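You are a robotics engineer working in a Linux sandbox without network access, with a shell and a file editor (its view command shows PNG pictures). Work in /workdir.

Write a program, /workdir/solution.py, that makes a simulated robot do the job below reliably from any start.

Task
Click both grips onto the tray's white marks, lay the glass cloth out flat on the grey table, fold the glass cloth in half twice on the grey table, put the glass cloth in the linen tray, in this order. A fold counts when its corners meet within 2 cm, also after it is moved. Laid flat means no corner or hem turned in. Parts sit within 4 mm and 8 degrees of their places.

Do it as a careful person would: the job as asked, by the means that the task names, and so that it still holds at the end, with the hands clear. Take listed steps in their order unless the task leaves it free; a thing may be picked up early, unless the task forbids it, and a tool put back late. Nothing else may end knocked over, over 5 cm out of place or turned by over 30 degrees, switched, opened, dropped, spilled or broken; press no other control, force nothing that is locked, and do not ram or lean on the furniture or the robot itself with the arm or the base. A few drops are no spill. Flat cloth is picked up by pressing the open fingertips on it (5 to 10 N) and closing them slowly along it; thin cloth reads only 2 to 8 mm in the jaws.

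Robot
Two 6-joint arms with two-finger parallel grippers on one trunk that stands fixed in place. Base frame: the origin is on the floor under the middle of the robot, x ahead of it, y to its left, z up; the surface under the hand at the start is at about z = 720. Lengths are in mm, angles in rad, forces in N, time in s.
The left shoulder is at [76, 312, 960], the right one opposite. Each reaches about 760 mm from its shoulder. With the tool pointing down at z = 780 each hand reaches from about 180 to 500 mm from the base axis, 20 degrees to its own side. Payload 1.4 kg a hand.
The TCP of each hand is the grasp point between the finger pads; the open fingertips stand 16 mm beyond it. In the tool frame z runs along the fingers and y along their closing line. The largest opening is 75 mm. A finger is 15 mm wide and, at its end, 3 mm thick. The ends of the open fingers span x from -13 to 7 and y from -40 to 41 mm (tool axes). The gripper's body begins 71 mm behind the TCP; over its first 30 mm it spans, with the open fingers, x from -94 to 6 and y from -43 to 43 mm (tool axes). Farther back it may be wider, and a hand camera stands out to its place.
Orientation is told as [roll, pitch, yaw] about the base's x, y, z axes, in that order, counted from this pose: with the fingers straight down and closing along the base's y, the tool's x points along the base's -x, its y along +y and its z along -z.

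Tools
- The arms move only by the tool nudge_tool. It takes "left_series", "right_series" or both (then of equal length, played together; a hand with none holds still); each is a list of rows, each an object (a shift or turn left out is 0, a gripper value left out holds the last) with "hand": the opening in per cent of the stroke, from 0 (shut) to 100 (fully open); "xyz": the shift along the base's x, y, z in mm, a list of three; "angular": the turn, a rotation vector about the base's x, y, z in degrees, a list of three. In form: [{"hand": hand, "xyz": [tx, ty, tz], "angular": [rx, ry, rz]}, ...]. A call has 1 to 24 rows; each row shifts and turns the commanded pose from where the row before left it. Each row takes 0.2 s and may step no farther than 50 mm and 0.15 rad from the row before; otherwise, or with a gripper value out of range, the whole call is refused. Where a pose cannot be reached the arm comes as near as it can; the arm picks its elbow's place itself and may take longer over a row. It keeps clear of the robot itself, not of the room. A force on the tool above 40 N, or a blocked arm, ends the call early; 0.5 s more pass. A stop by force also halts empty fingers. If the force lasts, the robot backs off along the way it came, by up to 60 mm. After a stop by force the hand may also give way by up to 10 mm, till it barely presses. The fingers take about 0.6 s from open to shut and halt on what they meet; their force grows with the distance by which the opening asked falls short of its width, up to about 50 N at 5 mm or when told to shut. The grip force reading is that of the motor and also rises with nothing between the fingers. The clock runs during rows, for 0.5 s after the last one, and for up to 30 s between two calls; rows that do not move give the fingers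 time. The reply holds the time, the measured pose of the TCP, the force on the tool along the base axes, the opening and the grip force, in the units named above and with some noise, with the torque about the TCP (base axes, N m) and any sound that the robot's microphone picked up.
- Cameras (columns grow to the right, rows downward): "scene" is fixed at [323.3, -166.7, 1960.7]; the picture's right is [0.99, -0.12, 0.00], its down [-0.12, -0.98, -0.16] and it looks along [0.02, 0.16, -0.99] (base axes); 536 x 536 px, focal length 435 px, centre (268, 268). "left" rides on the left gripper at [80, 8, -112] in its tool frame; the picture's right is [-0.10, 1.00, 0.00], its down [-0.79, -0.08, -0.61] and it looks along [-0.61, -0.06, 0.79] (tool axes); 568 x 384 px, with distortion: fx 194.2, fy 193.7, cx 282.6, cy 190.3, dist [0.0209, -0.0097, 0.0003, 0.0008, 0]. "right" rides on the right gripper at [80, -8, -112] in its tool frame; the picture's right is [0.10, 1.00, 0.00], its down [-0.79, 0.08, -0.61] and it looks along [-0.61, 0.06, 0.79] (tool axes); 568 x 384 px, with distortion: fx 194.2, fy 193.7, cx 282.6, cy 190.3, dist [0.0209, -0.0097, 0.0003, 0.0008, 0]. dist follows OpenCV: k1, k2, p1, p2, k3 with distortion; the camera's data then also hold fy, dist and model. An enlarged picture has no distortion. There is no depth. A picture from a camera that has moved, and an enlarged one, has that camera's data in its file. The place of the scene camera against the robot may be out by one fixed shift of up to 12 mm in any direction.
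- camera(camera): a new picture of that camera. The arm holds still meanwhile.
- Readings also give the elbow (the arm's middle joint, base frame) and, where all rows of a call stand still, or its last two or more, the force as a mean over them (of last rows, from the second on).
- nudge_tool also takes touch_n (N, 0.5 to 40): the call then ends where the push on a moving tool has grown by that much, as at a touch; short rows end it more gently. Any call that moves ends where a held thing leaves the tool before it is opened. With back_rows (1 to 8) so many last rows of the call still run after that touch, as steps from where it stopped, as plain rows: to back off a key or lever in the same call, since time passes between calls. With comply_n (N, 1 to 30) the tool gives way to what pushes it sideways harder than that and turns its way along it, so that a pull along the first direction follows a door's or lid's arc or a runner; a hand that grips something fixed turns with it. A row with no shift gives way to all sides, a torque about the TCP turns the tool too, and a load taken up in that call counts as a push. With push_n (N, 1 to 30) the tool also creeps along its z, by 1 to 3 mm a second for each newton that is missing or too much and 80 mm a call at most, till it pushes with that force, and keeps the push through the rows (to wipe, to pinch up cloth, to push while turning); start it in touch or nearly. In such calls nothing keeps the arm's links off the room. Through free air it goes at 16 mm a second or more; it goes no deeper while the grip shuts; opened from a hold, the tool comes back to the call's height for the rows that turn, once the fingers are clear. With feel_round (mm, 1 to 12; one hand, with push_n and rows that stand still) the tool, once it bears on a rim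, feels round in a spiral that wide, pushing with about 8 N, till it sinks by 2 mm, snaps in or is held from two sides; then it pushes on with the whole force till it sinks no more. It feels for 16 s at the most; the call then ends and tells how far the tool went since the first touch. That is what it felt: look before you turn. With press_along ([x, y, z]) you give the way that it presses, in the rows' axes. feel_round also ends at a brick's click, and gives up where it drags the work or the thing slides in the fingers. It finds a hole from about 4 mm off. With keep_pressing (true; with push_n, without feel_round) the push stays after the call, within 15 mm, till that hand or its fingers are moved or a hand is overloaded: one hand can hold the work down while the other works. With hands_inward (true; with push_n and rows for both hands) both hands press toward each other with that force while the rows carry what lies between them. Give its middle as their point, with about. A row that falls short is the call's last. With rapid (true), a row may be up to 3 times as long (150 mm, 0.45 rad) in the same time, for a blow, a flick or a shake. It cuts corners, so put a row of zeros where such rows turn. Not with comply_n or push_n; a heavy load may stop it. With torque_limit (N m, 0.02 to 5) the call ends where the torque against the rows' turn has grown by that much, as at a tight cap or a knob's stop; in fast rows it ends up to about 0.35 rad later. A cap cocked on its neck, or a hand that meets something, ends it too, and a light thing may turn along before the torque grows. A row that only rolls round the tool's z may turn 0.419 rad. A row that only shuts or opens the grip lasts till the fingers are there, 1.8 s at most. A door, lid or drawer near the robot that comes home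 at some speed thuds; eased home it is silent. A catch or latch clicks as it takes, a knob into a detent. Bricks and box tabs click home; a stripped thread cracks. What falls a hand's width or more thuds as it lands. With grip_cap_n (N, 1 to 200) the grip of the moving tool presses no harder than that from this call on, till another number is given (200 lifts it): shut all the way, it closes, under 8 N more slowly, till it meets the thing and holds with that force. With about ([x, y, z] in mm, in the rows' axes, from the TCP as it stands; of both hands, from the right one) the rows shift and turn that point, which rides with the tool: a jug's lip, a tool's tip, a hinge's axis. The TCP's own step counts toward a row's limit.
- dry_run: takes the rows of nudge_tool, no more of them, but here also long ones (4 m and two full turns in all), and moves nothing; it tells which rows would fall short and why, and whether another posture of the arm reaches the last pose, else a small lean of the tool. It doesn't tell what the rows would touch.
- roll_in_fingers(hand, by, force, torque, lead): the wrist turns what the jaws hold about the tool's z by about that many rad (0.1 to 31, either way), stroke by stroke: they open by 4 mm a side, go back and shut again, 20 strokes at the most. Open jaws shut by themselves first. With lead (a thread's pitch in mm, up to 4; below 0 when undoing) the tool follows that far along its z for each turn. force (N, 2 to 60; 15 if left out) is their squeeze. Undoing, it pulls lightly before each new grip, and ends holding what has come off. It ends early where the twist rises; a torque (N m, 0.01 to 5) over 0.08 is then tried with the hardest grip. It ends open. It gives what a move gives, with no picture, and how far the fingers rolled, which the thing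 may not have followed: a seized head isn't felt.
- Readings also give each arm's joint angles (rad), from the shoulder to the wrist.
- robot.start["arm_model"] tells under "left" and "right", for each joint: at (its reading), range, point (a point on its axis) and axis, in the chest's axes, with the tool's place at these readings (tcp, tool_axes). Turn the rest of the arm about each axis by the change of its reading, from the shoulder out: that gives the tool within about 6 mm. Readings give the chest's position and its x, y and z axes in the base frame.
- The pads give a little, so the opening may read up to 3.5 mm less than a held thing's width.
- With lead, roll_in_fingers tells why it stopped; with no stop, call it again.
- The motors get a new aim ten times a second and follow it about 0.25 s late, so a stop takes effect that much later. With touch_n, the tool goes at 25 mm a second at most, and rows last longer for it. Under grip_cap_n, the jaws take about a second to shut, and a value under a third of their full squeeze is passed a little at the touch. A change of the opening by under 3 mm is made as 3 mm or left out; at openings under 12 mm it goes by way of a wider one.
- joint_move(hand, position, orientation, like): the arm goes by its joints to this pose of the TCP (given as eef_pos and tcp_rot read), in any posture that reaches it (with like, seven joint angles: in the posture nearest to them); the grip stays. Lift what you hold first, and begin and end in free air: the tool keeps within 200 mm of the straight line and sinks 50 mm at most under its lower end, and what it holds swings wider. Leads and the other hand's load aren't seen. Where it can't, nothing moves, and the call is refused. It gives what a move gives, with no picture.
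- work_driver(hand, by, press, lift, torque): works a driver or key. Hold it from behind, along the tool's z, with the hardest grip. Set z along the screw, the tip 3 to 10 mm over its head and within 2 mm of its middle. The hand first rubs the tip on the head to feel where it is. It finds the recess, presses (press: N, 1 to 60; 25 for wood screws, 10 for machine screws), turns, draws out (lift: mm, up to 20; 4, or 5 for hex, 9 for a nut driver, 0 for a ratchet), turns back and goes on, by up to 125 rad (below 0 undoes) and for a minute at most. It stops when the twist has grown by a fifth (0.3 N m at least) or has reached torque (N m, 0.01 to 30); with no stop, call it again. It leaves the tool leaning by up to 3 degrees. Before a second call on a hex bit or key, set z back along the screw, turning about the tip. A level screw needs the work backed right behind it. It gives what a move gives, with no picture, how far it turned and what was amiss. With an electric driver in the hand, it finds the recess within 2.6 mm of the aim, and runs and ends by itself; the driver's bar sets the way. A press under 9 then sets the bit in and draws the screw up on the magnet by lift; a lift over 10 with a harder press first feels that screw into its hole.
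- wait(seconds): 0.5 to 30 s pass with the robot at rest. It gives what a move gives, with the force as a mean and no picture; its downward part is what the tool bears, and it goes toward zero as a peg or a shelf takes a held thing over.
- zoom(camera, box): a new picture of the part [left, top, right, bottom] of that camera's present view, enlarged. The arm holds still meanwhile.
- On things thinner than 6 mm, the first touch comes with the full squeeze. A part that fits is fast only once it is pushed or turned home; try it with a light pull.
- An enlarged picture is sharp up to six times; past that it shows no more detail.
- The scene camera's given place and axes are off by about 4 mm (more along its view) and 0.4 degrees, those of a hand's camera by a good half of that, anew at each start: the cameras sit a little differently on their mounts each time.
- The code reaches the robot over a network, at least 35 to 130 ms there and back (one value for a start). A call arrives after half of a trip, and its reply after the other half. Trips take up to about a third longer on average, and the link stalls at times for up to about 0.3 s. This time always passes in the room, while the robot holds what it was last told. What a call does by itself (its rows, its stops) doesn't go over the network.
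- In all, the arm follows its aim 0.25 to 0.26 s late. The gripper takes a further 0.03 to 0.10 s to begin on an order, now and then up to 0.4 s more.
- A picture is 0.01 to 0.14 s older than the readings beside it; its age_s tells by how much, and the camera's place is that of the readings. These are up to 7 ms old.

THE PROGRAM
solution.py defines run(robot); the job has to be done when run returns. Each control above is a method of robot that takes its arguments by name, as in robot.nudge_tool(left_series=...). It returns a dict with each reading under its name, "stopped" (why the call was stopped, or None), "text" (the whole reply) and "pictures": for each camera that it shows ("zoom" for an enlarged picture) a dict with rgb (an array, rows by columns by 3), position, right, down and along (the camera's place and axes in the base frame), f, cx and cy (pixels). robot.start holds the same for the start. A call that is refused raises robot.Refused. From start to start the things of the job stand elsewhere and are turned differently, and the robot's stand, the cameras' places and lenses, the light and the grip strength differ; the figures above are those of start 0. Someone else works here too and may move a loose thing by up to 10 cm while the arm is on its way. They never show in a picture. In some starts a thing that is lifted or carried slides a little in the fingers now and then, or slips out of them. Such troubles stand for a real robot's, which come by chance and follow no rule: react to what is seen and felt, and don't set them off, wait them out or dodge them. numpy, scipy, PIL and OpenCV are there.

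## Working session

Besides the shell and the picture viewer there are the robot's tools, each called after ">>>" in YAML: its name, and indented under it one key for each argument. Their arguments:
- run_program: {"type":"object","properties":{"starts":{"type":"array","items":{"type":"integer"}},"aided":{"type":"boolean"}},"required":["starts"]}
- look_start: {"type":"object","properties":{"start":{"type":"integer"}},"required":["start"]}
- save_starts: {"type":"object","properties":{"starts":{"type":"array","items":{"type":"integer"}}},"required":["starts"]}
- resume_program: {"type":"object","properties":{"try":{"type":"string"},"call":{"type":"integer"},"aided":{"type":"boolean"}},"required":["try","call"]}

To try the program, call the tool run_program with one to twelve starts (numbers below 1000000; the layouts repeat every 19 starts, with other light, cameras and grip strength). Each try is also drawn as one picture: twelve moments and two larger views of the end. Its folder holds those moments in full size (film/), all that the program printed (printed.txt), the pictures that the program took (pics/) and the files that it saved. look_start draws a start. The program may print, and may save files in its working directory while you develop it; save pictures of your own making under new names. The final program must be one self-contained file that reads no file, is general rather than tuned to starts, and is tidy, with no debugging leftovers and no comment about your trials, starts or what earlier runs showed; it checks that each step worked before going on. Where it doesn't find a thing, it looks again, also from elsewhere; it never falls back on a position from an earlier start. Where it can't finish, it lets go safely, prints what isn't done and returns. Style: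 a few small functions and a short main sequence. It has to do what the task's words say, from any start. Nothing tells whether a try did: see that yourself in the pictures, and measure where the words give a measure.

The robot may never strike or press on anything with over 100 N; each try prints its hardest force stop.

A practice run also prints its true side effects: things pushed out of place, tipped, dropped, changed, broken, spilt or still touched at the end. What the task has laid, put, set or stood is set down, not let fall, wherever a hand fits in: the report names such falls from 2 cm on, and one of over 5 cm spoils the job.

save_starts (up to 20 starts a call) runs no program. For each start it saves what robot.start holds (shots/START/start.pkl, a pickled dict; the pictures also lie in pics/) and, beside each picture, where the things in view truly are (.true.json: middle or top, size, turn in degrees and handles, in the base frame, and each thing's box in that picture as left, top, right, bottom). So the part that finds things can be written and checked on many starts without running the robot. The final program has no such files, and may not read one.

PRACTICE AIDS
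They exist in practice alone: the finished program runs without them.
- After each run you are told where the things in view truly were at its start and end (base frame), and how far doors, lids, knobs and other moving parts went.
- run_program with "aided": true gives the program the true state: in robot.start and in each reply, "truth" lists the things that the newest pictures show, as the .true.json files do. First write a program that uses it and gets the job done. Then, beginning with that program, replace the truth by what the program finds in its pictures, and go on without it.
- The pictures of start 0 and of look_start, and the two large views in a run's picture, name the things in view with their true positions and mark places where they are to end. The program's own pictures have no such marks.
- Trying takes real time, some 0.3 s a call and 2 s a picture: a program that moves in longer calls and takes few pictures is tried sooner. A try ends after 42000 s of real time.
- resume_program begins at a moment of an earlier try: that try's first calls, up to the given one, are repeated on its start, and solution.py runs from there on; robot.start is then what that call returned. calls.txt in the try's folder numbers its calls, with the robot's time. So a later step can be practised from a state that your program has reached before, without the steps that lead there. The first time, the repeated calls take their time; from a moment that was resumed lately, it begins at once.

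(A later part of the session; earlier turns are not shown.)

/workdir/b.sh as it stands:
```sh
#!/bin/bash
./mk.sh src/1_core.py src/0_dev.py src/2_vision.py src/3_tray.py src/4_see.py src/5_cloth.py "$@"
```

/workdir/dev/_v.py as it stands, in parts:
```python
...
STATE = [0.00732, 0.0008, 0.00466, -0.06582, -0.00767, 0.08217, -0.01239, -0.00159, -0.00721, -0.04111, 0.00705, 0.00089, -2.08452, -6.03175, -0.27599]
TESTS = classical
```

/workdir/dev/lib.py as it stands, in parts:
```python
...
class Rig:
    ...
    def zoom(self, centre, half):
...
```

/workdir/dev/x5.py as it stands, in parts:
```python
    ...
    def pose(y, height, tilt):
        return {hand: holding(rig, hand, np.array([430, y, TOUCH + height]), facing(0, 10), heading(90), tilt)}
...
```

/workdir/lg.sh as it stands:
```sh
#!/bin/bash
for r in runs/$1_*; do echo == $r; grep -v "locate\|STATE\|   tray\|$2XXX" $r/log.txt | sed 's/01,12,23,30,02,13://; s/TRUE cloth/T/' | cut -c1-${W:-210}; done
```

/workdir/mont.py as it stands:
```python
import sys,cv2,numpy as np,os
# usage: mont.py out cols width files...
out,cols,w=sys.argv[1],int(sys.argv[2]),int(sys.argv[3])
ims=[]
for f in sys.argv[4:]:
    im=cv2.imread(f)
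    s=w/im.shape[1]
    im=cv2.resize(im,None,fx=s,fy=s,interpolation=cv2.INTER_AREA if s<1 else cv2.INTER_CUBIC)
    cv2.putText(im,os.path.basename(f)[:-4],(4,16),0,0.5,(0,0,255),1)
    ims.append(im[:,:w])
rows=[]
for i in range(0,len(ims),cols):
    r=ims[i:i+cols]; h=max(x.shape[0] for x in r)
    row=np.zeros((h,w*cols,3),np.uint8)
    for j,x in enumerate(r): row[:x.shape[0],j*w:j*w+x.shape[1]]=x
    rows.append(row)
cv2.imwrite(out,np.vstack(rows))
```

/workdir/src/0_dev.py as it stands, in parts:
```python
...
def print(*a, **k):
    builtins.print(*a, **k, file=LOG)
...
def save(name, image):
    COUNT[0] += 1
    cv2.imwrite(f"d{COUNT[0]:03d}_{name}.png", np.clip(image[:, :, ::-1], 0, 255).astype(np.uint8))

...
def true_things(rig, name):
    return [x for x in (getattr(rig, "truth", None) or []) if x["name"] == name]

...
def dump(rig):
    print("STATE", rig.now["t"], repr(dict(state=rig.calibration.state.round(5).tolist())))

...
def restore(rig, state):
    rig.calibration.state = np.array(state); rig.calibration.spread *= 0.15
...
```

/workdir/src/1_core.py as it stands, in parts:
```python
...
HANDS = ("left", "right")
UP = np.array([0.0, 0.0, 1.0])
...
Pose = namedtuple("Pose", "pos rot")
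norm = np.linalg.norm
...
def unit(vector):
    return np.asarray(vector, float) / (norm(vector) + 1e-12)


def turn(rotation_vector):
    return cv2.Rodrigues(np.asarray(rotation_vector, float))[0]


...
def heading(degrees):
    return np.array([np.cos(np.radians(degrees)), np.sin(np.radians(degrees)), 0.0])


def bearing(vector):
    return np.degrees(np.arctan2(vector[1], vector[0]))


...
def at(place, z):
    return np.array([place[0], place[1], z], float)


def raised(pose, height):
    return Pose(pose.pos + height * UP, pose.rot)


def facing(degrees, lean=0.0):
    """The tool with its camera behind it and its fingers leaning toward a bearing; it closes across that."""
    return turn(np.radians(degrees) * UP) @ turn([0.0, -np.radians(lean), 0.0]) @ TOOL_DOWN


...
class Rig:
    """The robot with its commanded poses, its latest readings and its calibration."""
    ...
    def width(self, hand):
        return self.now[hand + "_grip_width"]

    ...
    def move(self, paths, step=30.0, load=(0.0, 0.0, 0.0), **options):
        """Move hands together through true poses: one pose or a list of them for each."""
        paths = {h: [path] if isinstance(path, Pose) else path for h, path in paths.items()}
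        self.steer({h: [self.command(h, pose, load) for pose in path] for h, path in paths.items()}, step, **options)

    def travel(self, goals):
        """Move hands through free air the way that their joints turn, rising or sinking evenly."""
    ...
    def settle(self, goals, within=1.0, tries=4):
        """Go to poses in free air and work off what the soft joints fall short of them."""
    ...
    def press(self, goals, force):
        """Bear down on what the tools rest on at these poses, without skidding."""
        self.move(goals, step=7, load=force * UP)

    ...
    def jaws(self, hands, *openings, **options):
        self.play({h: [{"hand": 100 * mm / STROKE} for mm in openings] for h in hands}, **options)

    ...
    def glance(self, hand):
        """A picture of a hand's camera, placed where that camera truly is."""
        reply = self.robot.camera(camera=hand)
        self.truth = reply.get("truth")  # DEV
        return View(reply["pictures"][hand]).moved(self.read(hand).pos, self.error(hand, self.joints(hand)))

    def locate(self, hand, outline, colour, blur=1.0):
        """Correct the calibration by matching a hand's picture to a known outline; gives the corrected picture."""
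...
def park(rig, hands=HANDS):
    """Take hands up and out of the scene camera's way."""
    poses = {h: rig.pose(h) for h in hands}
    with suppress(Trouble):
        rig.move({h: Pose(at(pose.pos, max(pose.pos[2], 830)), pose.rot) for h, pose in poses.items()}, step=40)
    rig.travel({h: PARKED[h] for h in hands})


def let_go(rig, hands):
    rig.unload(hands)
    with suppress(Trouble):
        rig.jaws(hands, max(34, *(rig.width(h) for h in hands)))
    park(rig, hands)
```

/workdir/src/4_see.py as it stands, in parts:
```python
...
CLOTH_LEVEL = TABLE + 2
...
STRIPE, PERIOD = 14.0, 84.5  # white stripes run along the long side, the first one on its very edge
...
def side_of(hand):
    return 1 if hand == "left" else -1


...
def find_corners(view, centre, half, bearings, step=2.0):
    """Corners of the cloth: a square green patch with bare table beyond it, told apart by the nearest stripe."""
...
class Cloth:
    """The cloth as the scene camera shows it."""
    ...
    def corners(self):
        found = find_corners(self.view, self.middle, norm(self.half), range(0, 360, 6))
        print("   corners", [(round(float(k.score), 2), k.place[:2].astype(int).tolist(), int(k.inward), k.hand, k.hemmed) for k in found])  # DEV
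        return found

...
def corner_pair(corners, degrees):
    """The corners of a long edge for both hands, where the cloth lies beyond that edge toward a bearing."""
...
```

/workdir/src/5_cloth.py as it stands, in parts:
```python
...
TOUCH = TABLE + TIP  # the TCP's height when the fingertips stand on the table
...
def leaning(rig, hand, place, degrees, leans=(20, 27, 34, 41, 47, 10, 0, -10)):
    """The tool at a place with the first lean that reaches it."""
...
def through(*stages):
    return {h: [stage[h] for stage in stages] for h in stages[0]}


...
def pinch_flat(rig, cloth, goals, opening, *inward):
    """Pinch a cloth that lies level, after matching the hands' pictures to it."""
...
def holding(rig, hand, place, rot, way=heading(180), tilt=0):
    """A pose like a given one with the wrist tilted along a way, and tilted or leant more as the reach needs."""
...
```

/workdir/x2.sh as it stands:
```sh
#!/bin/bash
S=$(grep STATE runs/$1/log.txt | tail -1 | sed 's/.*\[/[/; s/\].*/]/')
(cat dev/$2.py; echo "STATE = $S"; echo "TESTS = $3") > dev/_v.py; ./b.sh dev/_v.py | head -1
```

>>> resume_program:
  try: "036_start17"
  call: 121
  aided: true

```text
start 17: the program ran to its end; ended at 217 s after 35 calls; force stops 0; side effects: none; picture: runs/049_start17/film.png
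truly, at the start (base frame, mm): linen tray middle [397.0, 372.0, 740.0], turned -91.0 degrees; tray grip middle [348.0, 393.0, 736.0], turned -91.0 degrees; tray grip middle [447.0, 351.0, 736.0], turned -91.0 degrees; glass cloth middle [439.0, -168.0, 738.0], its own corners [[384.0, -54.0, 721.0], [526.0, -78.0, 721.0], [432.0, -200.0, 743.0], [275.0, -260.0, 722.0]], 30% lying open; grey table top [547.0, 39.0, 720.0], turned -90.0 degrees; linen tray top [397.0, 372.0, 725.0], turned -1.0 degrees
truly, at the end (base frame, mm): linen tray middle [397.0, 372.0, 740.0], turned -91.0 degrees; tray grip middle [348.0, 393.0, 736.0], turned -91.0 degrees; tray grip middle [447.0, 351.0, 736.0], turned -91.0 degrees; glass cloth middle [410.0, -68.0, 727.0], its own corners [[262.0, -9.0, 728.0], [489.0, -192.0, 721.0], [488.0, -203.0, 722.0], [487.0, -198.0, 745.0]], 31% lying open; grey table top [547.0, 39.0, 720.0], turned -90.0 degrees; linen tray top [397.0, 372.0, 725.0], turned -1.0 degrees
FAILED Trouble('a place is out of reach')
```

```bash
cd /workdir; ./lg.sh 049 'holding\|corners\|'; python3 mont.py m.png 4 400 runs/049_start17/d*peek.png runs/049_start17/d*cloth.png
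```

```text
== runs/049_start17
   T [[276, -174, 721], [610, -166, 721], [611, -176, 722], [275, -173, 723]] 0.5 736.0  [334.1  10.1 336.    2.4 335.  335.1] {}
   pinch right off [-1.1 -0.   0.1] [-10.1  -1.5  -2.1] tilt [-3.8 -1.8] F 13.2 w 4.4
   pinch left off [ 0.5 -0.8  0.5] [-12.3  -2.8  -0.9] tilt [4.2 1.1] F 16.3 w 2.6
   widths [2.2, 1.8]
   pinched [ 317. -163.  760.] [ 602 -166  722] [[-327, -4, 9], [0, 0, 0], [-5, -9, -1], [-306, 2, 27]] max 327 w 1.8 2.2
   top [ 303. -166.  920.] [ 488 -194  721] [[-262, 177, 7], [0, 0, 0], [-3, -10, 0], [-206, 26, 187]] max 320 w 1.8 2.2
   over [354.  43. 856.] [ 486 -194  721] [[-255, 180, 6], [0, 0, 0], [-3, -10, 0], [-153, 28, 123]] max 316 w 1.8 2.2
   far left [(0.73, [526.5, 31.8], 173, 'right', False)]
   over [ 354. -168.  854.] [ 486 -194  721] [[-255, 180, 6], [0, 0, 0], [-3, -10, 0], [-153, 28, 123]] max 316 w 1.8 2.2
   far right [(0.87, [506.5, -223.4], 167, 'left', True)]
   down [ 478. -203.  749.] [ 490 -189  723] [[-228, 180, 5], [0, 0, 0], [-1, -9, 4], [-33, -8, 18]] max 295 w 1.8 2.2
   down [496.  12. 748.] [ 490 -189  723] [[-228, 180, 5], [0, 0, 0], [-1, -9, 4], [-33, -8, 18]] max 295 w 1.8 2.2
   note: 210.1 ["left hand out of reach, approached as far as the arm can: row 2 (row 2: the arm can't take that pose from this posture; short by 7.0 mm and 0.0 rad)"]
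   note: 213.1 ['left hand out of reach, approached as far as the arm can: row 2 (row 2: joint 4 at its end (1 is at the shoulder); short by 31.0 mm and 0.017 rad)']
   T [[262, -9, 728], [489, -192, 721], [488, -203, 722], [487, -198, 745]] 0.31 760.0  [291.7  11.1  23.6 294.3 297.9  24.8] {}
```

View /workdir/m.png

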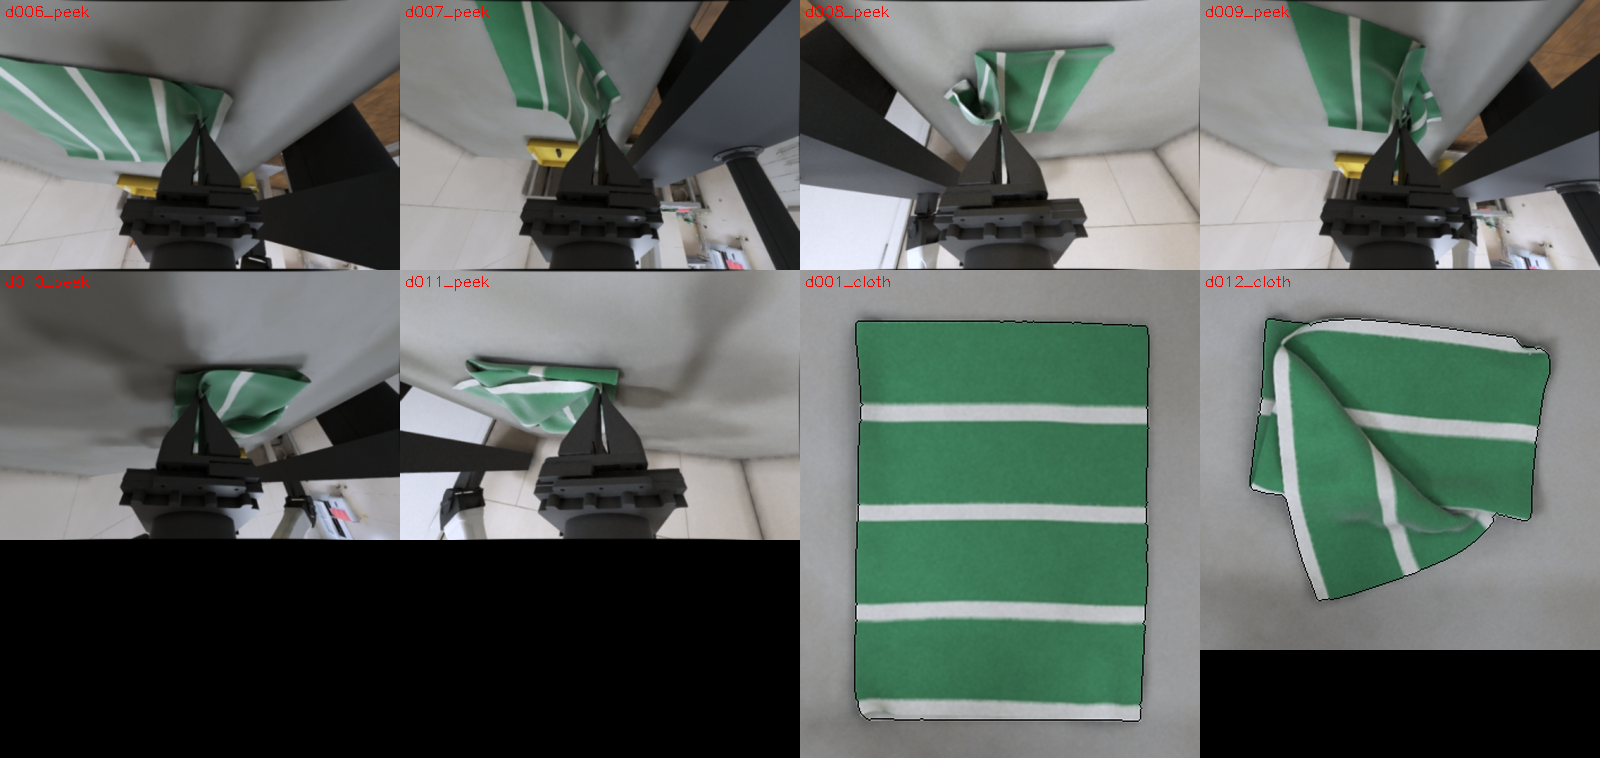

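```bash
cd /workdir
./lg.sh 037 'holding\|corners\|' | tail -4; tail -2 runs/037_start9/calls.txt; python3 mont.py m.png 4 400 $(ls runs/037_start9/d*cloth.png | tail -1) $(ls runs/038_start0/d*cloth.png | tail -1)
```

```text
   320,9 [[279, -178, 721], [613, -208, 721], [643, -204, 721], [310, -207, 724]] 0-3 [-31  29  -3] 1-2 [-30  -4   0]
   note: 172.3 ['right hand out of reach, approached as far as the arm can: row 3 (row 3: the arm is stretched; short by 5.0 mm and 0.0 rad)']
   note: 175.1 ['right hand out of reach, approached as far as the arm can: row 3 (row 3: the arm is stretched; short by 26.0 mm and 0.0 rad)']
   T [[279, -175, 721], [613, -207, 721], [643, -203, 721], [310, -204, 724]] 0.52 743.0  [335.5  30.3 333.   42.6 365.1 303. ] {}
116 179.1 s zoom
117 179.2 s zoom
```

View /workdir/m.png

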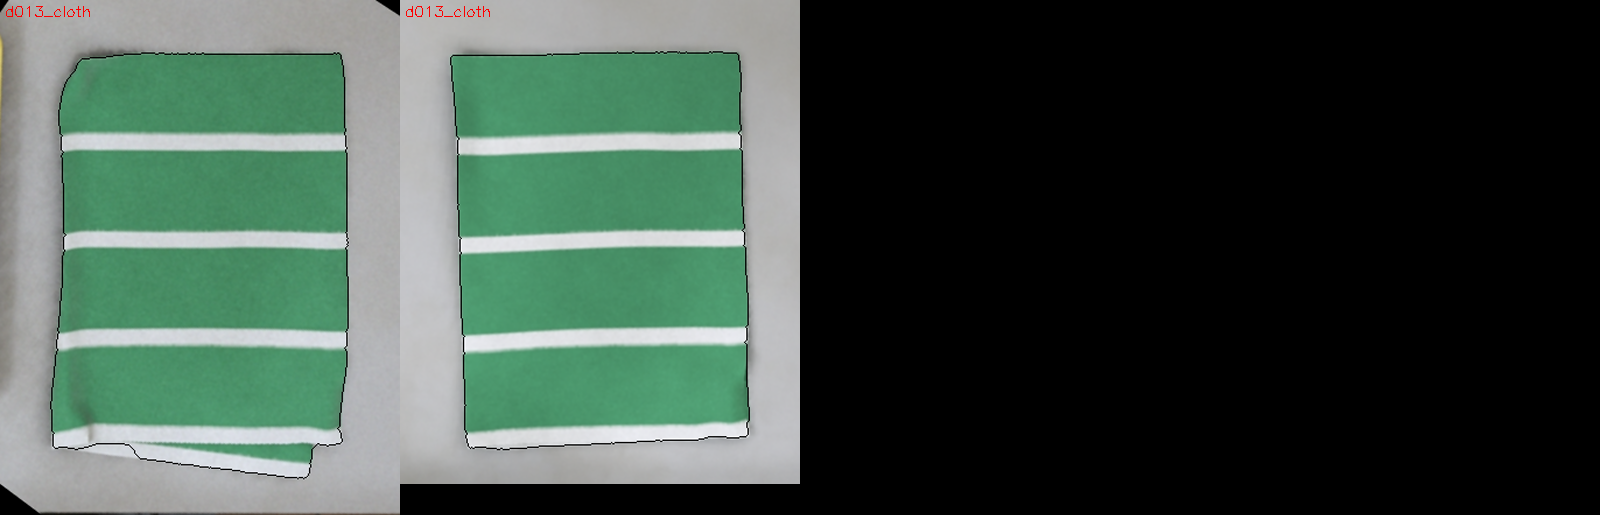

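```bash
cd /workdir; cat > dev/y2.py <<'E'

def truth(rig, tag, hand="right"):
    v = rig.glance(hand); c = np.array(true_things(rig, "glass cloth")[0]["own_corners"])
    print("  ", tag, rig.pose(hand).pos.round(), c.astype(int)[:, :2].tolist(), "3-0", (c[3] - c[0]).astype(int), "2-1", (c[2] - c[1]).astype(int), "F", np.array(rig.now[hand + "_contact_force"]))

def slide(rig, hand, place, vector, force=4, mu=0.5):
    vector = at(vector, 0)
    goal = leaning(rig, hand, at(place, TOUCH + 2), 0, (10, 20, 27, 34, 41))
    rig.jaws([hand], 0)
    rig.travel({hand: raised(goal, 60)})
    rig.settle({hand: raised(goal, 8)}, within=2)
    rig.press({hand: goal}, force)
    truth(rig, "pressed", hand)
    start, ahead = rig.pose(hand).pos, np.zeros(3)
    for _ in range(4):
        miss = at(start + vector - rig.pose(hand).pos, 0)
        if miss @ unit(vector) < 2.5:
            break
        ahead += miss
        rig.move({hand: Pose(goal.pos + ahead, goal.rot)}, step=7, load=force * (UP - mu * unit(vector)))
        truth(rig, "slid", hand)
    rig.move({hand: [raised(Pose(at(rig.pose(hand).pos, goal.pos[2]), goal.rot), z) for z in (5, 40)]}, step=15)
    truth(rig, "off", hand)

def run(robot):
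    rig = Rig(robot)
    restore(rig, STATE)
    Cloth(rig)
    for test in TESTS:
        try:
            print("TEST", test); slide(rig, *test)
        except Trouble as t:
            builtins.print("FAILED", repr(t))
        park(rig, [test[0]]); Cloth(rig)
E
./x2.sh 037_start9 y2 "[('right',(345,-150),(-28,0),4),('left',(335,-10),(0,25),4),('right',(540,-160),(0,-15),2),('right',(400,-160),(-15,0),8)]"
```

```text
built
```

>>> resume_program:
  try: "037_start9"
  call: 117
  aided: true

```text
start 9: the program ran to its end; ended at 245 s after 59 calls; force stops 0; side effects: none; picture: runs/050_start9/film.png
truly, at the start (base frame, mm): linen tray middle [505.0, 218.0, 740.0], turned -92.0 degrees; tray grip middle [456.0, 240.0, 736.0], turned -92.0 degrees; tray grip middle [555.0, 196.0, 736.0], turned -92.0 degrees; glass cloth middle [539.0, -318.0, 738.0], its own corners [[484.0, -204.0, 721.0], [626.0, -228.0, 721.0], [532.0, -350.0, 743.0], [375.0, -410.0, 722.0]], 30% lying open; grey table top [647.0, -111.0, 720.0], turned -90.0 degrees; linen tray top [505.0, 218.0, 725.0], turned -2.0 degrees
truly, at the end (base frame, mm): linen tray middle [505.0, 218.0, 740.0], turned -92.0 degrees; tray grip middle [456.0, 240.0, 736.0], turned -92.0 degrees; tray grip middle [555.0, 196.0, 736.0], turned -92.0 degrees; glass cloth middle [436.0, -81.0, 722.0], its own corners [[234.0, -133.0, 718.0], [552.0, -234.0, 721.0], [582.0, -236.0, 721.0], [257.0, -168.0, 724.0]], 53% lying open; grey table top [647.0, -111.0, 720.0], turned -90.0 degrees; linen tray top [505.0, 218.0, 725.0], turned -2.0 degrees
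```

```bash
cd /workdir; ./lg.sh 050 'holding\|corners\|TRUE\|'; python3 mont.py m.png 5 300 runs/050_*/d*cloth.png
```

```text
== runs/050_start9
TEST ('right', (345, -150), (-28, 0), 4)
   pressed [ 342. -153.  739.] [[279, -175], [613, -207], [643, -203], [310, -204]] 3-0 [ 31 -29   3] 2-1 [30  4  0] F [-1.  -1.8  8.4]
   slid [ 316. -149.  739.] [[255, -169], [587, -219], [617, -217], [284, -200]] 3-0 [ 29 -31   2] 2-1 [30  2  0] F [ 1.7 -2.   7.8]
   off [ 314. -150.  775.] [[255, -168], [587, -219], [617, -217], [284, -200]] 3-0 [ 29 -32   3] 2-1 [30  2  0] F [ 0.9  0.4 -1.1]
TEST ('left', (335, -10), (0, 25), 4)
   pressed [334.  -6. 737.] [[255, -168], [587, -219], [617, -217], [284, -200]] 3-0 [ 29 -32   3] 2-1 [30  2  0] F [ 0.5 -1.2  5.8]
   slid [335.  18. 737.] [[246, -141], [572, -216], [602, -216], [273, -174]] 3-0 [ 27 -33   3] 2-1 [30  0  0] F [-0.2 -3.5  6.5]
   off [334.  22. 773.] [[246, -141], [572, -216], [602, -216], [273, -174]] 3-0 [ 27 -33   3] 2-1 [30  0  0] F [ 4.3 -4.3 -2.4]
TEST ('right', (540, -160), (0, -15), 2)
   pressed [ 539. -161.  740.] [[246, -141], [572, -216], [602, -216], [273, -174]] 3-0 [ 27 -33   3] 2-1 [30  0  0] F [-1.4  0.8  4.1]
   slid [ 540. -173.  740.] [[245, -140], [571, -225], [601, -226], [272, -174]] 3-0 [ 27 -34   3] 2-1 [30 -1  0] F [-7.4 -1.3  4.3]
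   off [ 538. -172.  771.] [[245, -140], [571, -225], [601, -225], [272, -174]] 3-0 [ 27 -34   3] 2-1 [30  0  0] F [-10.2  -3.2  -0.5]
TEST ('right', (400, -160), (-15, 0), 8)
   pressed [ 395. -162.  738.] [[245, -140], [571, -225], [601, -225], [272, -174]] 3-0 [ 27 -34   3] 2-1 [30  0  0] F [-0.6 -0.3 11.5]
   slid [ 379. -162.  738.] [[236, -134], [555, -232], [585, -234], [260, -169]] 3-0 [ 24 -35   3] 2-1 [30 -2  0] F [ 4.4  0.6 13.3]
   off [ 377. -165.  774.] [[234, -133], [552, -234], [582, -236], [257, -168]] 3-0 [ 23 -35   6] 2-1 [30 -2  0] F [ 0.9 -0.1 -0.9]
```

View /workdir/m.png

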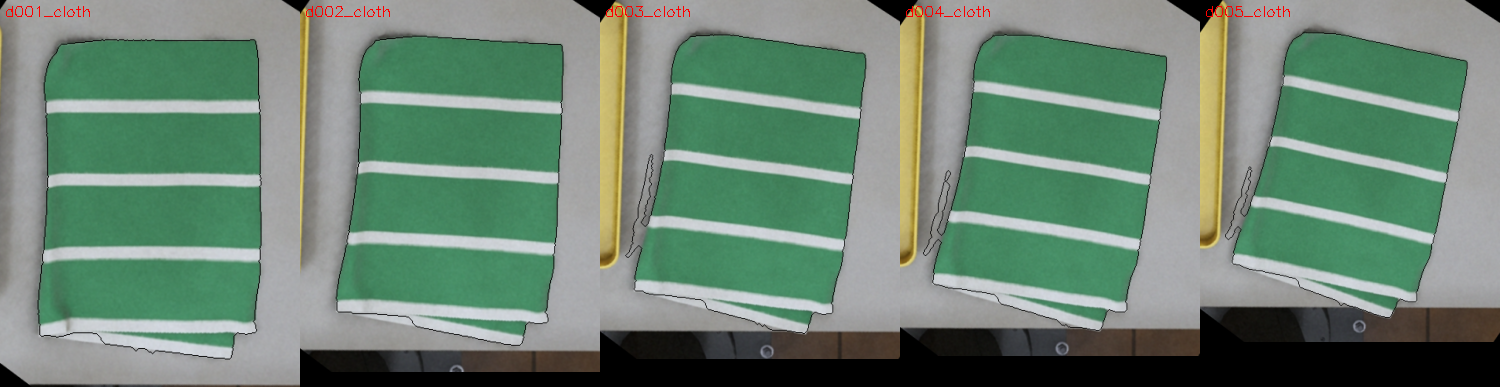

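```bash
cd /workdir
cat > dev/y3.py <<'E'

def truth(rig, tag, hand="right"):
    v = rig.glance(hand); c = np.array(true_things(rig, "glass cloth")[0]["own_corners"])
    print("  ", tag, rig.pose(hand).pos.round(), "tilt", round(np.degrees(rig.pose(hand).rot[2, 1]), 1), c.astype(int).tolist(), "3-0", (c[3] - c[0]).astype(int), "2-1", (c[2] - c[1]).astype(int), "w", rig.width(hand))
    save("zoom", rig.robot.zoom(camera=hand, box=[215, 95, 350, 215])["pictures"]["zoom"]["rgb"])

def sweep_pose(rig, hand, place, inward, roll):
    goal = leaning(rig, hand, at(place, TOUCH + 1), inward - 90 * side_of(hand))
    return Pose(goal.pos, turn(np.radians(roll) * heading(inward - 90)) @ goal.rot)

def run(robot):
    rig = Rig(robot)
    restore(rig, STATE)
    opening, inner, along, roll = TESTS
    cloth = Cloth(rig); h = "right"
    k = corner_pair(cloth.corners(), 0)[h]
    way = heading(k.inward)
    goal = sweep_pose(rig, h, k.place + (inner - opening / 2) * way + along * np.cross(UP, way), k.inward, roll)
    rig.jaws([h], opening)
    rig.travel({h: raised(goal, 120)}); rig.locate(h, cloth.outline, greenness)
    rig.move({h: raised(goal, 50)}); rig.locate(h, cloth.outline, greenness)
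    rig.settle({h: raised(goal, 9)}, within=1.1)
    rig.move({h: raised(goal, 1)}, step=8)
    rig.press({h: goal}, 10); truth(rig, "pressed")
    for w in list(np.arange(opening - 9, 11.5, -9)) + [0]:
        with suppress(Trouble):
            rig.jaws([h], w)
        truth(rig, f"{w}")
    rig.move({h: [goal, raised(goal, 25)]}, step=15); truth(rig, "25 up")
    rig.move({h: raised(goal, 80)}, step=15); truth(rig, "80 up")
E
./x2.sh 036_start17 y3 "(52, 45, 14, 3)"
```

```text
built
```

>>> resume_program:
  try: "036_start17"
  call: 121
  aided: true

```text
start 17: the program ran to its end; ended at 208 s after 38 calls; force stops 0; side effects: glass cloth is still touched; picture: runs/051_start17/film.png
truly, at the start (base frame, mm): linen tray middle [397.0, 372.0, 740.0], turned -91.0 degrees; tray grip middle [348.0, 393.0, 736.0], turned -91.0 degrees; tray grip middle [447.0, 351.0, 736.0], turned -91.0 degrees; glass cloth middle [439.0, -168.0, 738.0], its own corners [[384.0, -54.0, 721.0], [526.0, -78.0, 721.0], [432.0, -200.0, 743.0], [275.0, -260.0, 722.0]], 30% lying open; grey table top [547.0, 39.0, 720.0], turned -90.0 degrees; linen tray top [397.0, 372.0, 725.0], turned -1.0 degrees
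truly, at the end (base frame, mm): linen tray middle [397.0, 372.0, 740.0], turned -91.0 degrees; tray grip middle [348.0, 393.0, 736.0], turned -91.0 degrees; tray grip middle [447.0, 351.0, 736.0], turned -91.0 degrees; glass cloth middle [416.0, -71.0, 734.0], its own corners [[292.0, -171.0, 798.0], [577.0, -185.0, 721.0], [576.0, -195.0, 722.0], [291.0, -171.0, 805.0]], 46% lying open; grey table top [547.0, 39.0, 720.0], turned -90.0 degrees; linen tray top [397.0, 372.0, 725.0], turned -1.0 degrees
```

```bash
cd /workdir; ./lg.sh 051 'holding\|corners\|TRUE\|'; python3 mont.py m.png 4 400 runs/051_*/d*zoom.png
```

```text
== runs/051_start17
   pressed [ 301. -169.  736.] tilt -2.6 [[275, -174, 722], [610, -166, 721], [611, -176, 722], [274, -173, 724]] 3-0 [-1  1  2] 2-1 [  1 -10   1] w 51.6
   43.0 [ 301. -169.  736.] tilt -2.7 [[271, -173, 721], [603, -171, 721], [602, -181, 722], [270, -172, 723]] 3-0 [-1  1  2] 2-1 [ -1 -10   1] w 42.5
   34.0 [ 303. -168.  736.] tilt -3.2 [[273, -171, 725], [603, -171, 721], [603, -181, 722], [275, -171, 727]] 3-0 [2 0 2] 2-1 [  0 -10   1] w 32.5
   25.0 [ 305. -167.  736.] tilt -3.7 [[278, -169, 721], [601, -172, 721], [601, -182, 722], [280, -168, 725]] 3-0 [2 1 4] 2-1 [  0 -10   1] w 23.8
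   16.0 [ 308. -167.  736.] tilt -4.2 [[285, -169, 721], [600, -173, 721], [599, -183, 722], [286, -169, 725]] 3-0 [1 0 4] 2-1 [ -1 -10   1] w 16.1
   0 [ 309. -167.  736.] tilt -4.6 [[296, -169, 721], [598, -174, 721], [598, -184, 722], [296, -169, 726]] 3-0 [0 0 5] 2-1 [  0 -10   1] w 8.6
   25 up [ 305. -168.  762.] tilt -3.7 [[292, -170, 745], [596, -176, 721], [595, -185, 722], [292, -171, 753]] 3-0 [ 0 -1  8] 2-1 [-1 -9  1] w 4.2
   80 up [ 304. -169.  815.] tilt -3.3 [[292, -171, 798], [577, -186, 721], [576, -195, 722], [292, -171, 805]] 3-0 [0 0 7] 2-1 [-1 -9  1] w 4.2
```

View /workdir/m.png

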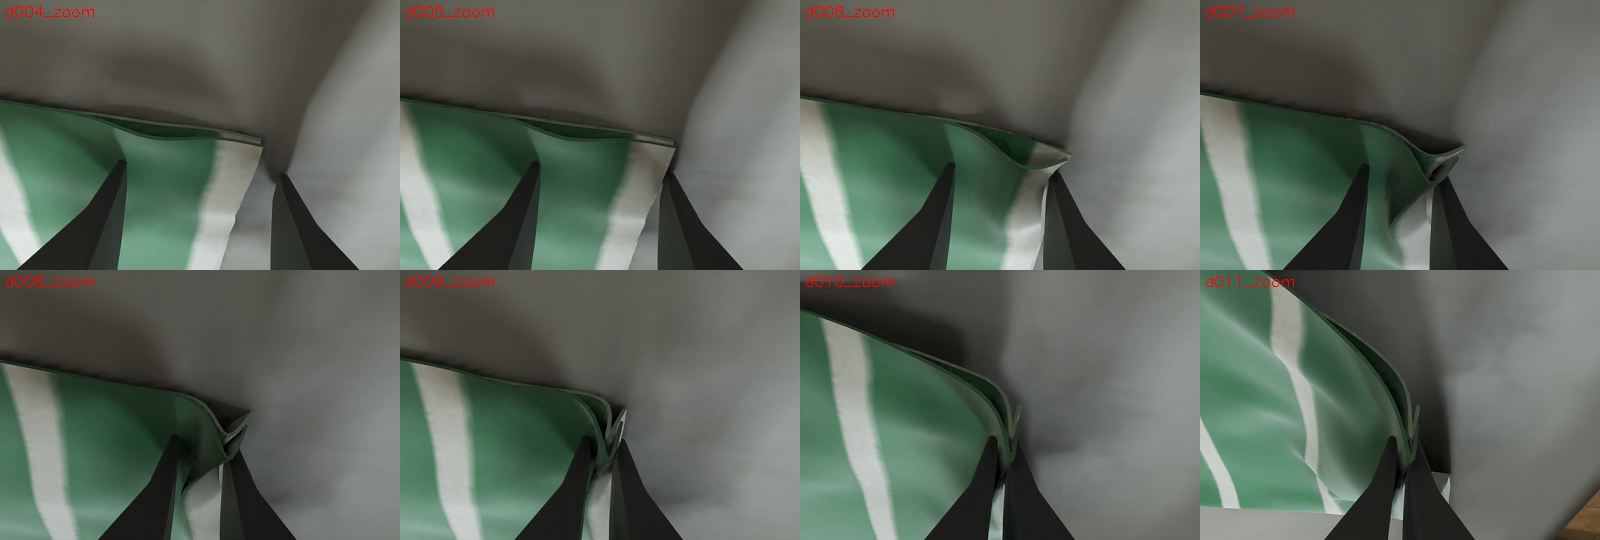

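```bash
cd /workdir
cat > dev/y1.py <<'E'

def look(rig, tag, hand="right", box=[170, 60, 400, 230]):
    v = rig.glance(hand); c = np.array(true_things(rig, "glass cloth")[0]["own_corners"])
    save("peek", rig.robot.zoom(camera=hand, box=box)["pictures"]["zoom"]["rgb"])
    print("  ", tag, rig.pose(hand).pos.round(), c[1].astype(int), (c - c[1]).round().astype(int)[[2, 3, 0]].tolist(), "max", round(max(norm(a - b) for a in c for b in c)), "w", rig.width("left"), rig.width("right"))
    return v

def sweep_pose(rig, hand, place, inward, roll):
    goal = leaning(rig, hand, at(place, TOUCH + 1), inward - 90 * side_of(hand))
    return Pose(goal.pos, turn(np.radians(roll) * heading(inward - 90)) @ goal.rot)

def classical(rig, cloth, opening=52, inside=19, along={"left": 25, "right": 14}, roll=3, ahead=38, tilt=0, lift=195):
    near = corner_pair(cloth.corners(), 0)
    way = heading(bearing(near["left"].place - near["right"].place) - 90)
    goals = {h: sweep_pose(rig, h, k.place + inside * way - side_of(h) * along[h] * np.cross(UP, way), bearing(way), roll) for h, k in near.items()}
    ends = pinch_flat(rig, cloth, goals, opening)
    look(rig, "pinched"); look(rig, "pinched", "left")
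    def stage(forward, height, tilt=0):
        return {h: holding(rig, h, at(e.pos + forward * way + side_of(h) * 2 * np.cross(UP, way), TOUCH + height), facing(bearing(way) - 90 * side_of(h), 20), way, tilt) for h, e in ends.items()}
    rig.move(through(stage(-10, 60), stage(-15, lift)), step=15)
    rig.move(through(stage(-15, 125), stage(25, 115)), step=15)
    far = {}
    for h in HANDS:
        view = look(rig, "over", h, [0, 0, 568, 384])
        seen = [k for k in find_corners(view, at(ends[h].pos + 160 * way, CLOTH_LEVEL), 130, bearing(-way) + np.arange(-18, 19, 3), step=1.0) if k.hand != h]
        print("   far", h, [(round(float(k.score), 2), k.place[:2].round(1).tolist(), int(k.inward), k.hand, k.hemmed) for k in seen])
        far[h] = seen[0].place + seen[0].hemmed * STRIPE * heading(seen[0].inward)
    way = heading(bearing(far["left"] - far["right"]) - 90)
    def final(forward, height, tilt=tilt):
        return {h: holding(rig, h, at(far[h] + (forward - ahead) * way - side_of(h) * along[h] * np.cross(UP, way), TOUCH + height), facing(bearing(way) - 90 * side_of(h), 20), way, tilt) for h in HANDS}
    rig.move(through(final(-40, 85, 0), final(-12, 45)), step=15)
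    rig.settle(final(0, 14), within=2, tries=2); look(rig, "down"); look(rig, "down", "left"); dump(rig)
    rig.jaws(HANDS, 14); look(rig, "open14")
    rig.jaws(HANDS, 30); look(rig, "open30")
    rig.move(final(25, 12), step=10); look(rig, "25 on")
    rig.move(final(55, 12), step=10); look(rig, "55 on")
    rig.move(final(55, 60), step=15)
    park(rig)

def run(robot):
    rig = Rig(robot)
    restore(rig, STATE)
    try:
        TESTS(rig, Cloth(rig))
    except (Trouble, IndexError, TypeError) as t:
        builtins.print("FAILED", repr(t))
        let_go(rig, HANDS)
    Cloth(rig); dump(rig)
E
./x2.sh 036_start17 y1 "classical"
```

```text
built
```

>>> resume_program:
  try: "036_start17"
  call: 121
  aided: true

```text
start 17: the program ran to its end; ended at 236 s after 51 calls; force stops 0; side effects: none; picture: runs/052_start17/film.png
truly, at the start (base frame, mm): linen tray middle [397.0, 372.0, 740.0], turned -91.0 degrees; tray grip middle [348.0, 393.0, 736.0], turned -91.0 degrees; tray grip middle [447.0, 351.0, 736.0], turned -91.0 degrees; glass cloth middle [439.0, -168.0, 738.0], its own corners [[384.0, -54.0, 721.0], [526.0, -78.0, 721.0], [432.0, -200.0, 743.0], [275.0, -260.0, 722.0]], 30% lying open; grey table top [547.0, 39.0, 720.0], turned -90.0 degrees; linen tray top [397.0, 372.0, 725.0], turned -1.0 degrees
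truly, at the end (base frame, mm): linen tray middle [397.0, 372.0, 740.0], turned -91.0 degrees; tray grip middle [348.0, 393.0, 736.0], turned -91.0 degrees; tray grip middle [447.0, 351.0, 736.0], turned -91.0 degrees; glass cloth middle [389.0, -59.0, 724.0], its own corners [[469.0, -177.0, 738.0], [457.0, -172.0, 721.0], [457.0, -181.0, 722.0], [471.0, -174.0, 741.0]], 26% lying open; grey table top [547.0, 39.0, 720.0], turned -90.0 degrees; linen tray top [397.0, 372.0, 725.0], turned -1.0 degrees
```

```bash
cd /workdir; R=$(ls runs | tail -1 | cut -c1-3); ./lg.sh $R 'holding\|corners\|'; python3 mont.py m.png 4 400 runs/${R}_*/d*peek.png $(ls runs/${R}_*/d*cloth.png | tail -1)
```

```text
== runs/052_start17
   T [[276, -174, 721], [610, -166, 721], [611, -176, 722], [275, -173, 723]] 0.5 736.0  [334.1  10.1 336.    2.4 335.  335.1] {}
   pinch right off [-0.6  0.6  0.8] [ 4.2 -0.3 -2.1] tilt [-2.9 -4.1] F 11.3 w 5.0
   pinch left off [-0.6 -1.   0.4] [ 3.3 -1.5 -1.7] tilt [3.2 4. ] F 14.5 w 6.8
   widths [4.2, 4.0]
   pinched [ 305. -171.  759.] [ 593 -170  721] [[0, -9, 1], [-302, -3, 29], [-302, -3, 22]] max 303 w 4.0 4.2
   pinched [309.  35. 757.] [ 593 -170  721] [[0, -9, 1], [-302, -2, 29], [-302, -3, 22]] max 303 w 4.0 4.2
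   over [333.  36. 850.] [ 452 -174  721] [[0, -9, 1], [-139, 1, 120], [-139, 1, 114]] max 184 w 4.0 4.2
   far left [(0.9, [480.1, 56.7], 176, 'right', False)]
   over [ 328. -172.  850.] [ 452 -174  721] [[0, -9, 1], [-139, 1, 120], [-139, 1, 114]] max 184 w 4.0 4.2
   far right [(0.9, [463.4, -196.5], 176, 'left', False)]
   down [ 427. -179.  750.] [ 457 -172  721] [[0, -9, 1], [-45, -3, 21], [-45, -3, 14]] max 50 w 4.0 4.2
   down [442.  33. 750.] [ 457 -172  721] [[0, -9, 1], [-45, -3, 21], [-45, -3, 14]] max 50 w 4.0 4.2
   open14 [ 425. -180.  749.] [ 457 -172  721] [[0, -9, 1], [-52, -2, 21], [-55, -3, 16]] max 57 w 14.0 14.2
   open30 [ 424. -182.  748.] [ 457 -172  721] [[0, -9, 1], [-58, 1, 27], [-60, 0, 21]] max 64 w 30.0 30.2
   25 on [ 448. -184.  747.] [ 457 -172  721] [[0, -9, 1], [-26, 18, 32], [-35, 1, 20]] max 49 w 30.0 30.2
   55 on [ 478. -187.  746.] [ 457 -172  721] [[0, -9, 1], [14, -2, 20], [12, -5, 17]] max 25 w 30.0 30.2
   T [[469, -177, 738], [457, -172, 721], [457, -181, 722], [471, -174, 741]] 0.26 742.0  [21.4  9.1 24.6  4.7 20.4 24.5] {}
```

View /workdir/m.png

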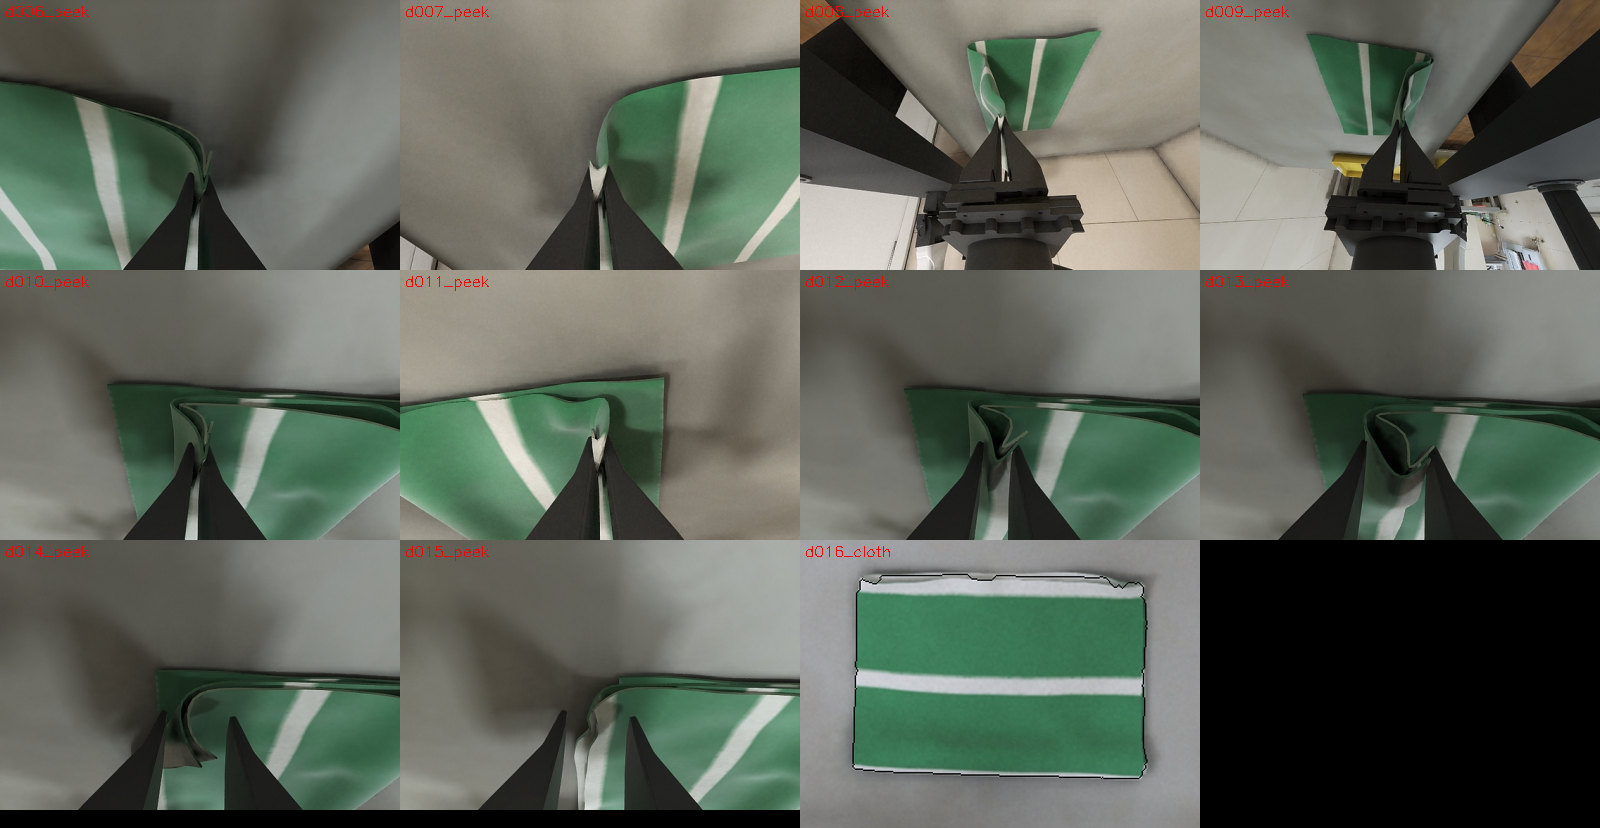

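```bash
cd /workdir
grep -n STATE runs/052_start17/log.txt | cut -c1-30; tail -24 runs/052_start17/calls.txt | tr '\n' ';'
```

```text
34:STATE 218.8 {'state': [0.00
46:STATE 235.7 {'state': [0.00
149 217.2 s nudge_tool;150 218.0 s nudge_tool;151 218.8 s nudge_tool;152 219.0 s camera;153 219.1 s zoom;154 219.2 s camera;155 219.2 s zoom;156 224.8 s nudge_tool;157 224.9 s camera;158 225.0 s zoom;159 226.0 s nudge_tool;160 226.1 s camera;161 226.2 s zoom;162 227.6 s nudge_tool;163 227.6 s camera;164 227.7 s zoom;165 229.1 s nudge_tool;166 229.2 s camera;167 229.3 s zoom;168 230.7 s nudge_tool;169 231.7 s nudge_tool;170 235.7 s nudge_tool;171 235.8 s zoom;172 235.9 s zoom;
```

```bash
cd /workdir; cat > dev/y4.py <<'E'

def look(rig, tag, hand="right", box=[170, 60, 400, 230]):
    v = rig.glance(hand); c = np.array(true_things(rig, "glass cloth")[0]["own_corners"])
    save("peek", rig.robot.zoom(camera=hand, box=box)["pictures"]["zoom"]["rgb"])
    print("  ", tag, rig.pose(hand).pos.round(), c[1].astype(int), (c - c[1]).round().astype(int)[[2, 3, 0]].tolist(), "max", round(max(norm(a - b) for a in c for b in c)))

def run(robot):
    rig = Rig(robot)
    restore(rig, STATE)
    base = {h: rig.pose(h) for h in HANDS}
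    way = heading(bearing(base["left"].pos - base["right"].pos) - 90)
    def final(forward, height, tilt=0, out=0):
        return {h: Pose(at(p.pos + forward * way + out * side_of(h) * np.cross(UP, way), TOUCH + height), turn(np.radians(tilt) * np.cross(UP, way)) @ p.rot) for h, p in base.items()}
    for step in TESTS:
        if step[0] == "jaws": rig.jaws(HANDS, step[1])
        elif step[0] == "press": rig.press(final(*step[2:]), step[1]); look(rig, step)
        else: rig.settle(final(*step), within=2, tries=1); look(rig, step)
    park(rig); Cloth(rig)
E
./x2.sh 052_start17 y4 "[(-18,12),('jaws',26),(10,10),(35,7),(60,7),(60,40),('jaws',0),(25,30),('press',4,25,5),(25,40)]"
```

```text
built
```

>>> resume_program:
  try: "052_start17"
  call: 155
  aided: true

```text
start 17: the program ran to its end; ended at 248 s after 38 calls; force stops 0; side effects: none; picture: runs/053_start17/film.png
truly, at the start (base frame, mm): linen tray middle [397.0, 372.0, 740.0], turned -91.0 degrees; tray grip middle [348.0, 393.0, 736.0], turned -91.0 degrees; tray grip middle [447.0, 351.0, 736.0], turned -91.0 degrees; glass cloth middle [439.0, -168.0, 738.0], its own corners [[384.0, -54.0, 721.0], [526.0, -78.0, 721.0], [432.0, -200.0, 743.0], [275.0, -260.0, 722.0]], 30% lying open; grey table top [547.0, 39.0, 720.0], turned -90.0 degrees; linen tray top [397.0, 372.0, 725.0], turned -1.0 degrees
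truly, at the end (base frame, mm): linen tray middle [397.0, 372.0, 740.0], turned -91.0 degrees; tray grip middle [348.0, 393.0, 736.0], turned -91.0 degrees; tray grip middle [447.0, 351.0, 736.0], turned -91.0 degrees; glass cloth middle [381.0, -58.0, 724.0], its own corners [[447.0, -181.0, 727.0], [444.0, -174.0, 721.0], [443.0, -183.0, 722.0], [459.0, -177.0, 741.0]], 26% lying open; grey table top [547.0, 39.0, 720.0], turned -90.0 degrees; linen tray top [397.0, 372.0, 725.0], turned -1.0 degrees
```

```bash
cd /workdir; R=$(ls runs | tail -1 | cut -c1-3); ./lg.sh $R 'holding\|corners\|'; python3 mont.py m.png 5 320 runs/${R}_*/d*peek.png $(ls runs/${R}_*/d*cloth.png | tail -1)
```

```text
== runs/053_start17
   (-18, 12) [ 407. -177.  748.] [ 442 -174  721] [[0, -9, 1], [-50, 0, 19], [-50, 0, 12]] max 54
   (10, 10) [ 438. -182.  747.] [ 444 -173  721] [[0, -9, 1], [-29, 15, 19], [-43, 4, 12]] max 46
   (35, 7) [ 464. -182.  744.] [ 444 -174  721] [[0, -8, 1], [11, -1, 22], [-15, 0, 26]] max 30
   (60, 7) [ 488. -183.  744.] [ 444 -174  721] [[0, -8, 1], [22, -4, 10], [4, -5, 6]] max 24
   (60, 40) [ 486. -183.  776.] [ 444 -174  721] [[0, -8, 1], [16, -2, 19], [4, -5, 6]] max 25
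   (25, 30) [ 453. -180.  768.] [ 444 -174  721] [[0, -8, 1], [16, -2, 19], [4, -5, 6]] max 25
   ('press', 4, 25, 5) [ 446. -183.  738.] [ 444 -174  720] [[0, -9, 1], [17, -4, 15], [3, -6, 3]] max 23
   (25, 40) [ 454. -181.  777.] [ 444 -174  721] [[-1, -9, 1], [15, -3, 20], [3, -7, 6]] max 26
   T [[447, -181, 727], [444, -174, 721], [443, -183, 722], [459, -177, 741]] 0.26 741.0  [ 9.7  9.1 25.6 18.9  6.7 25.2] {}
```

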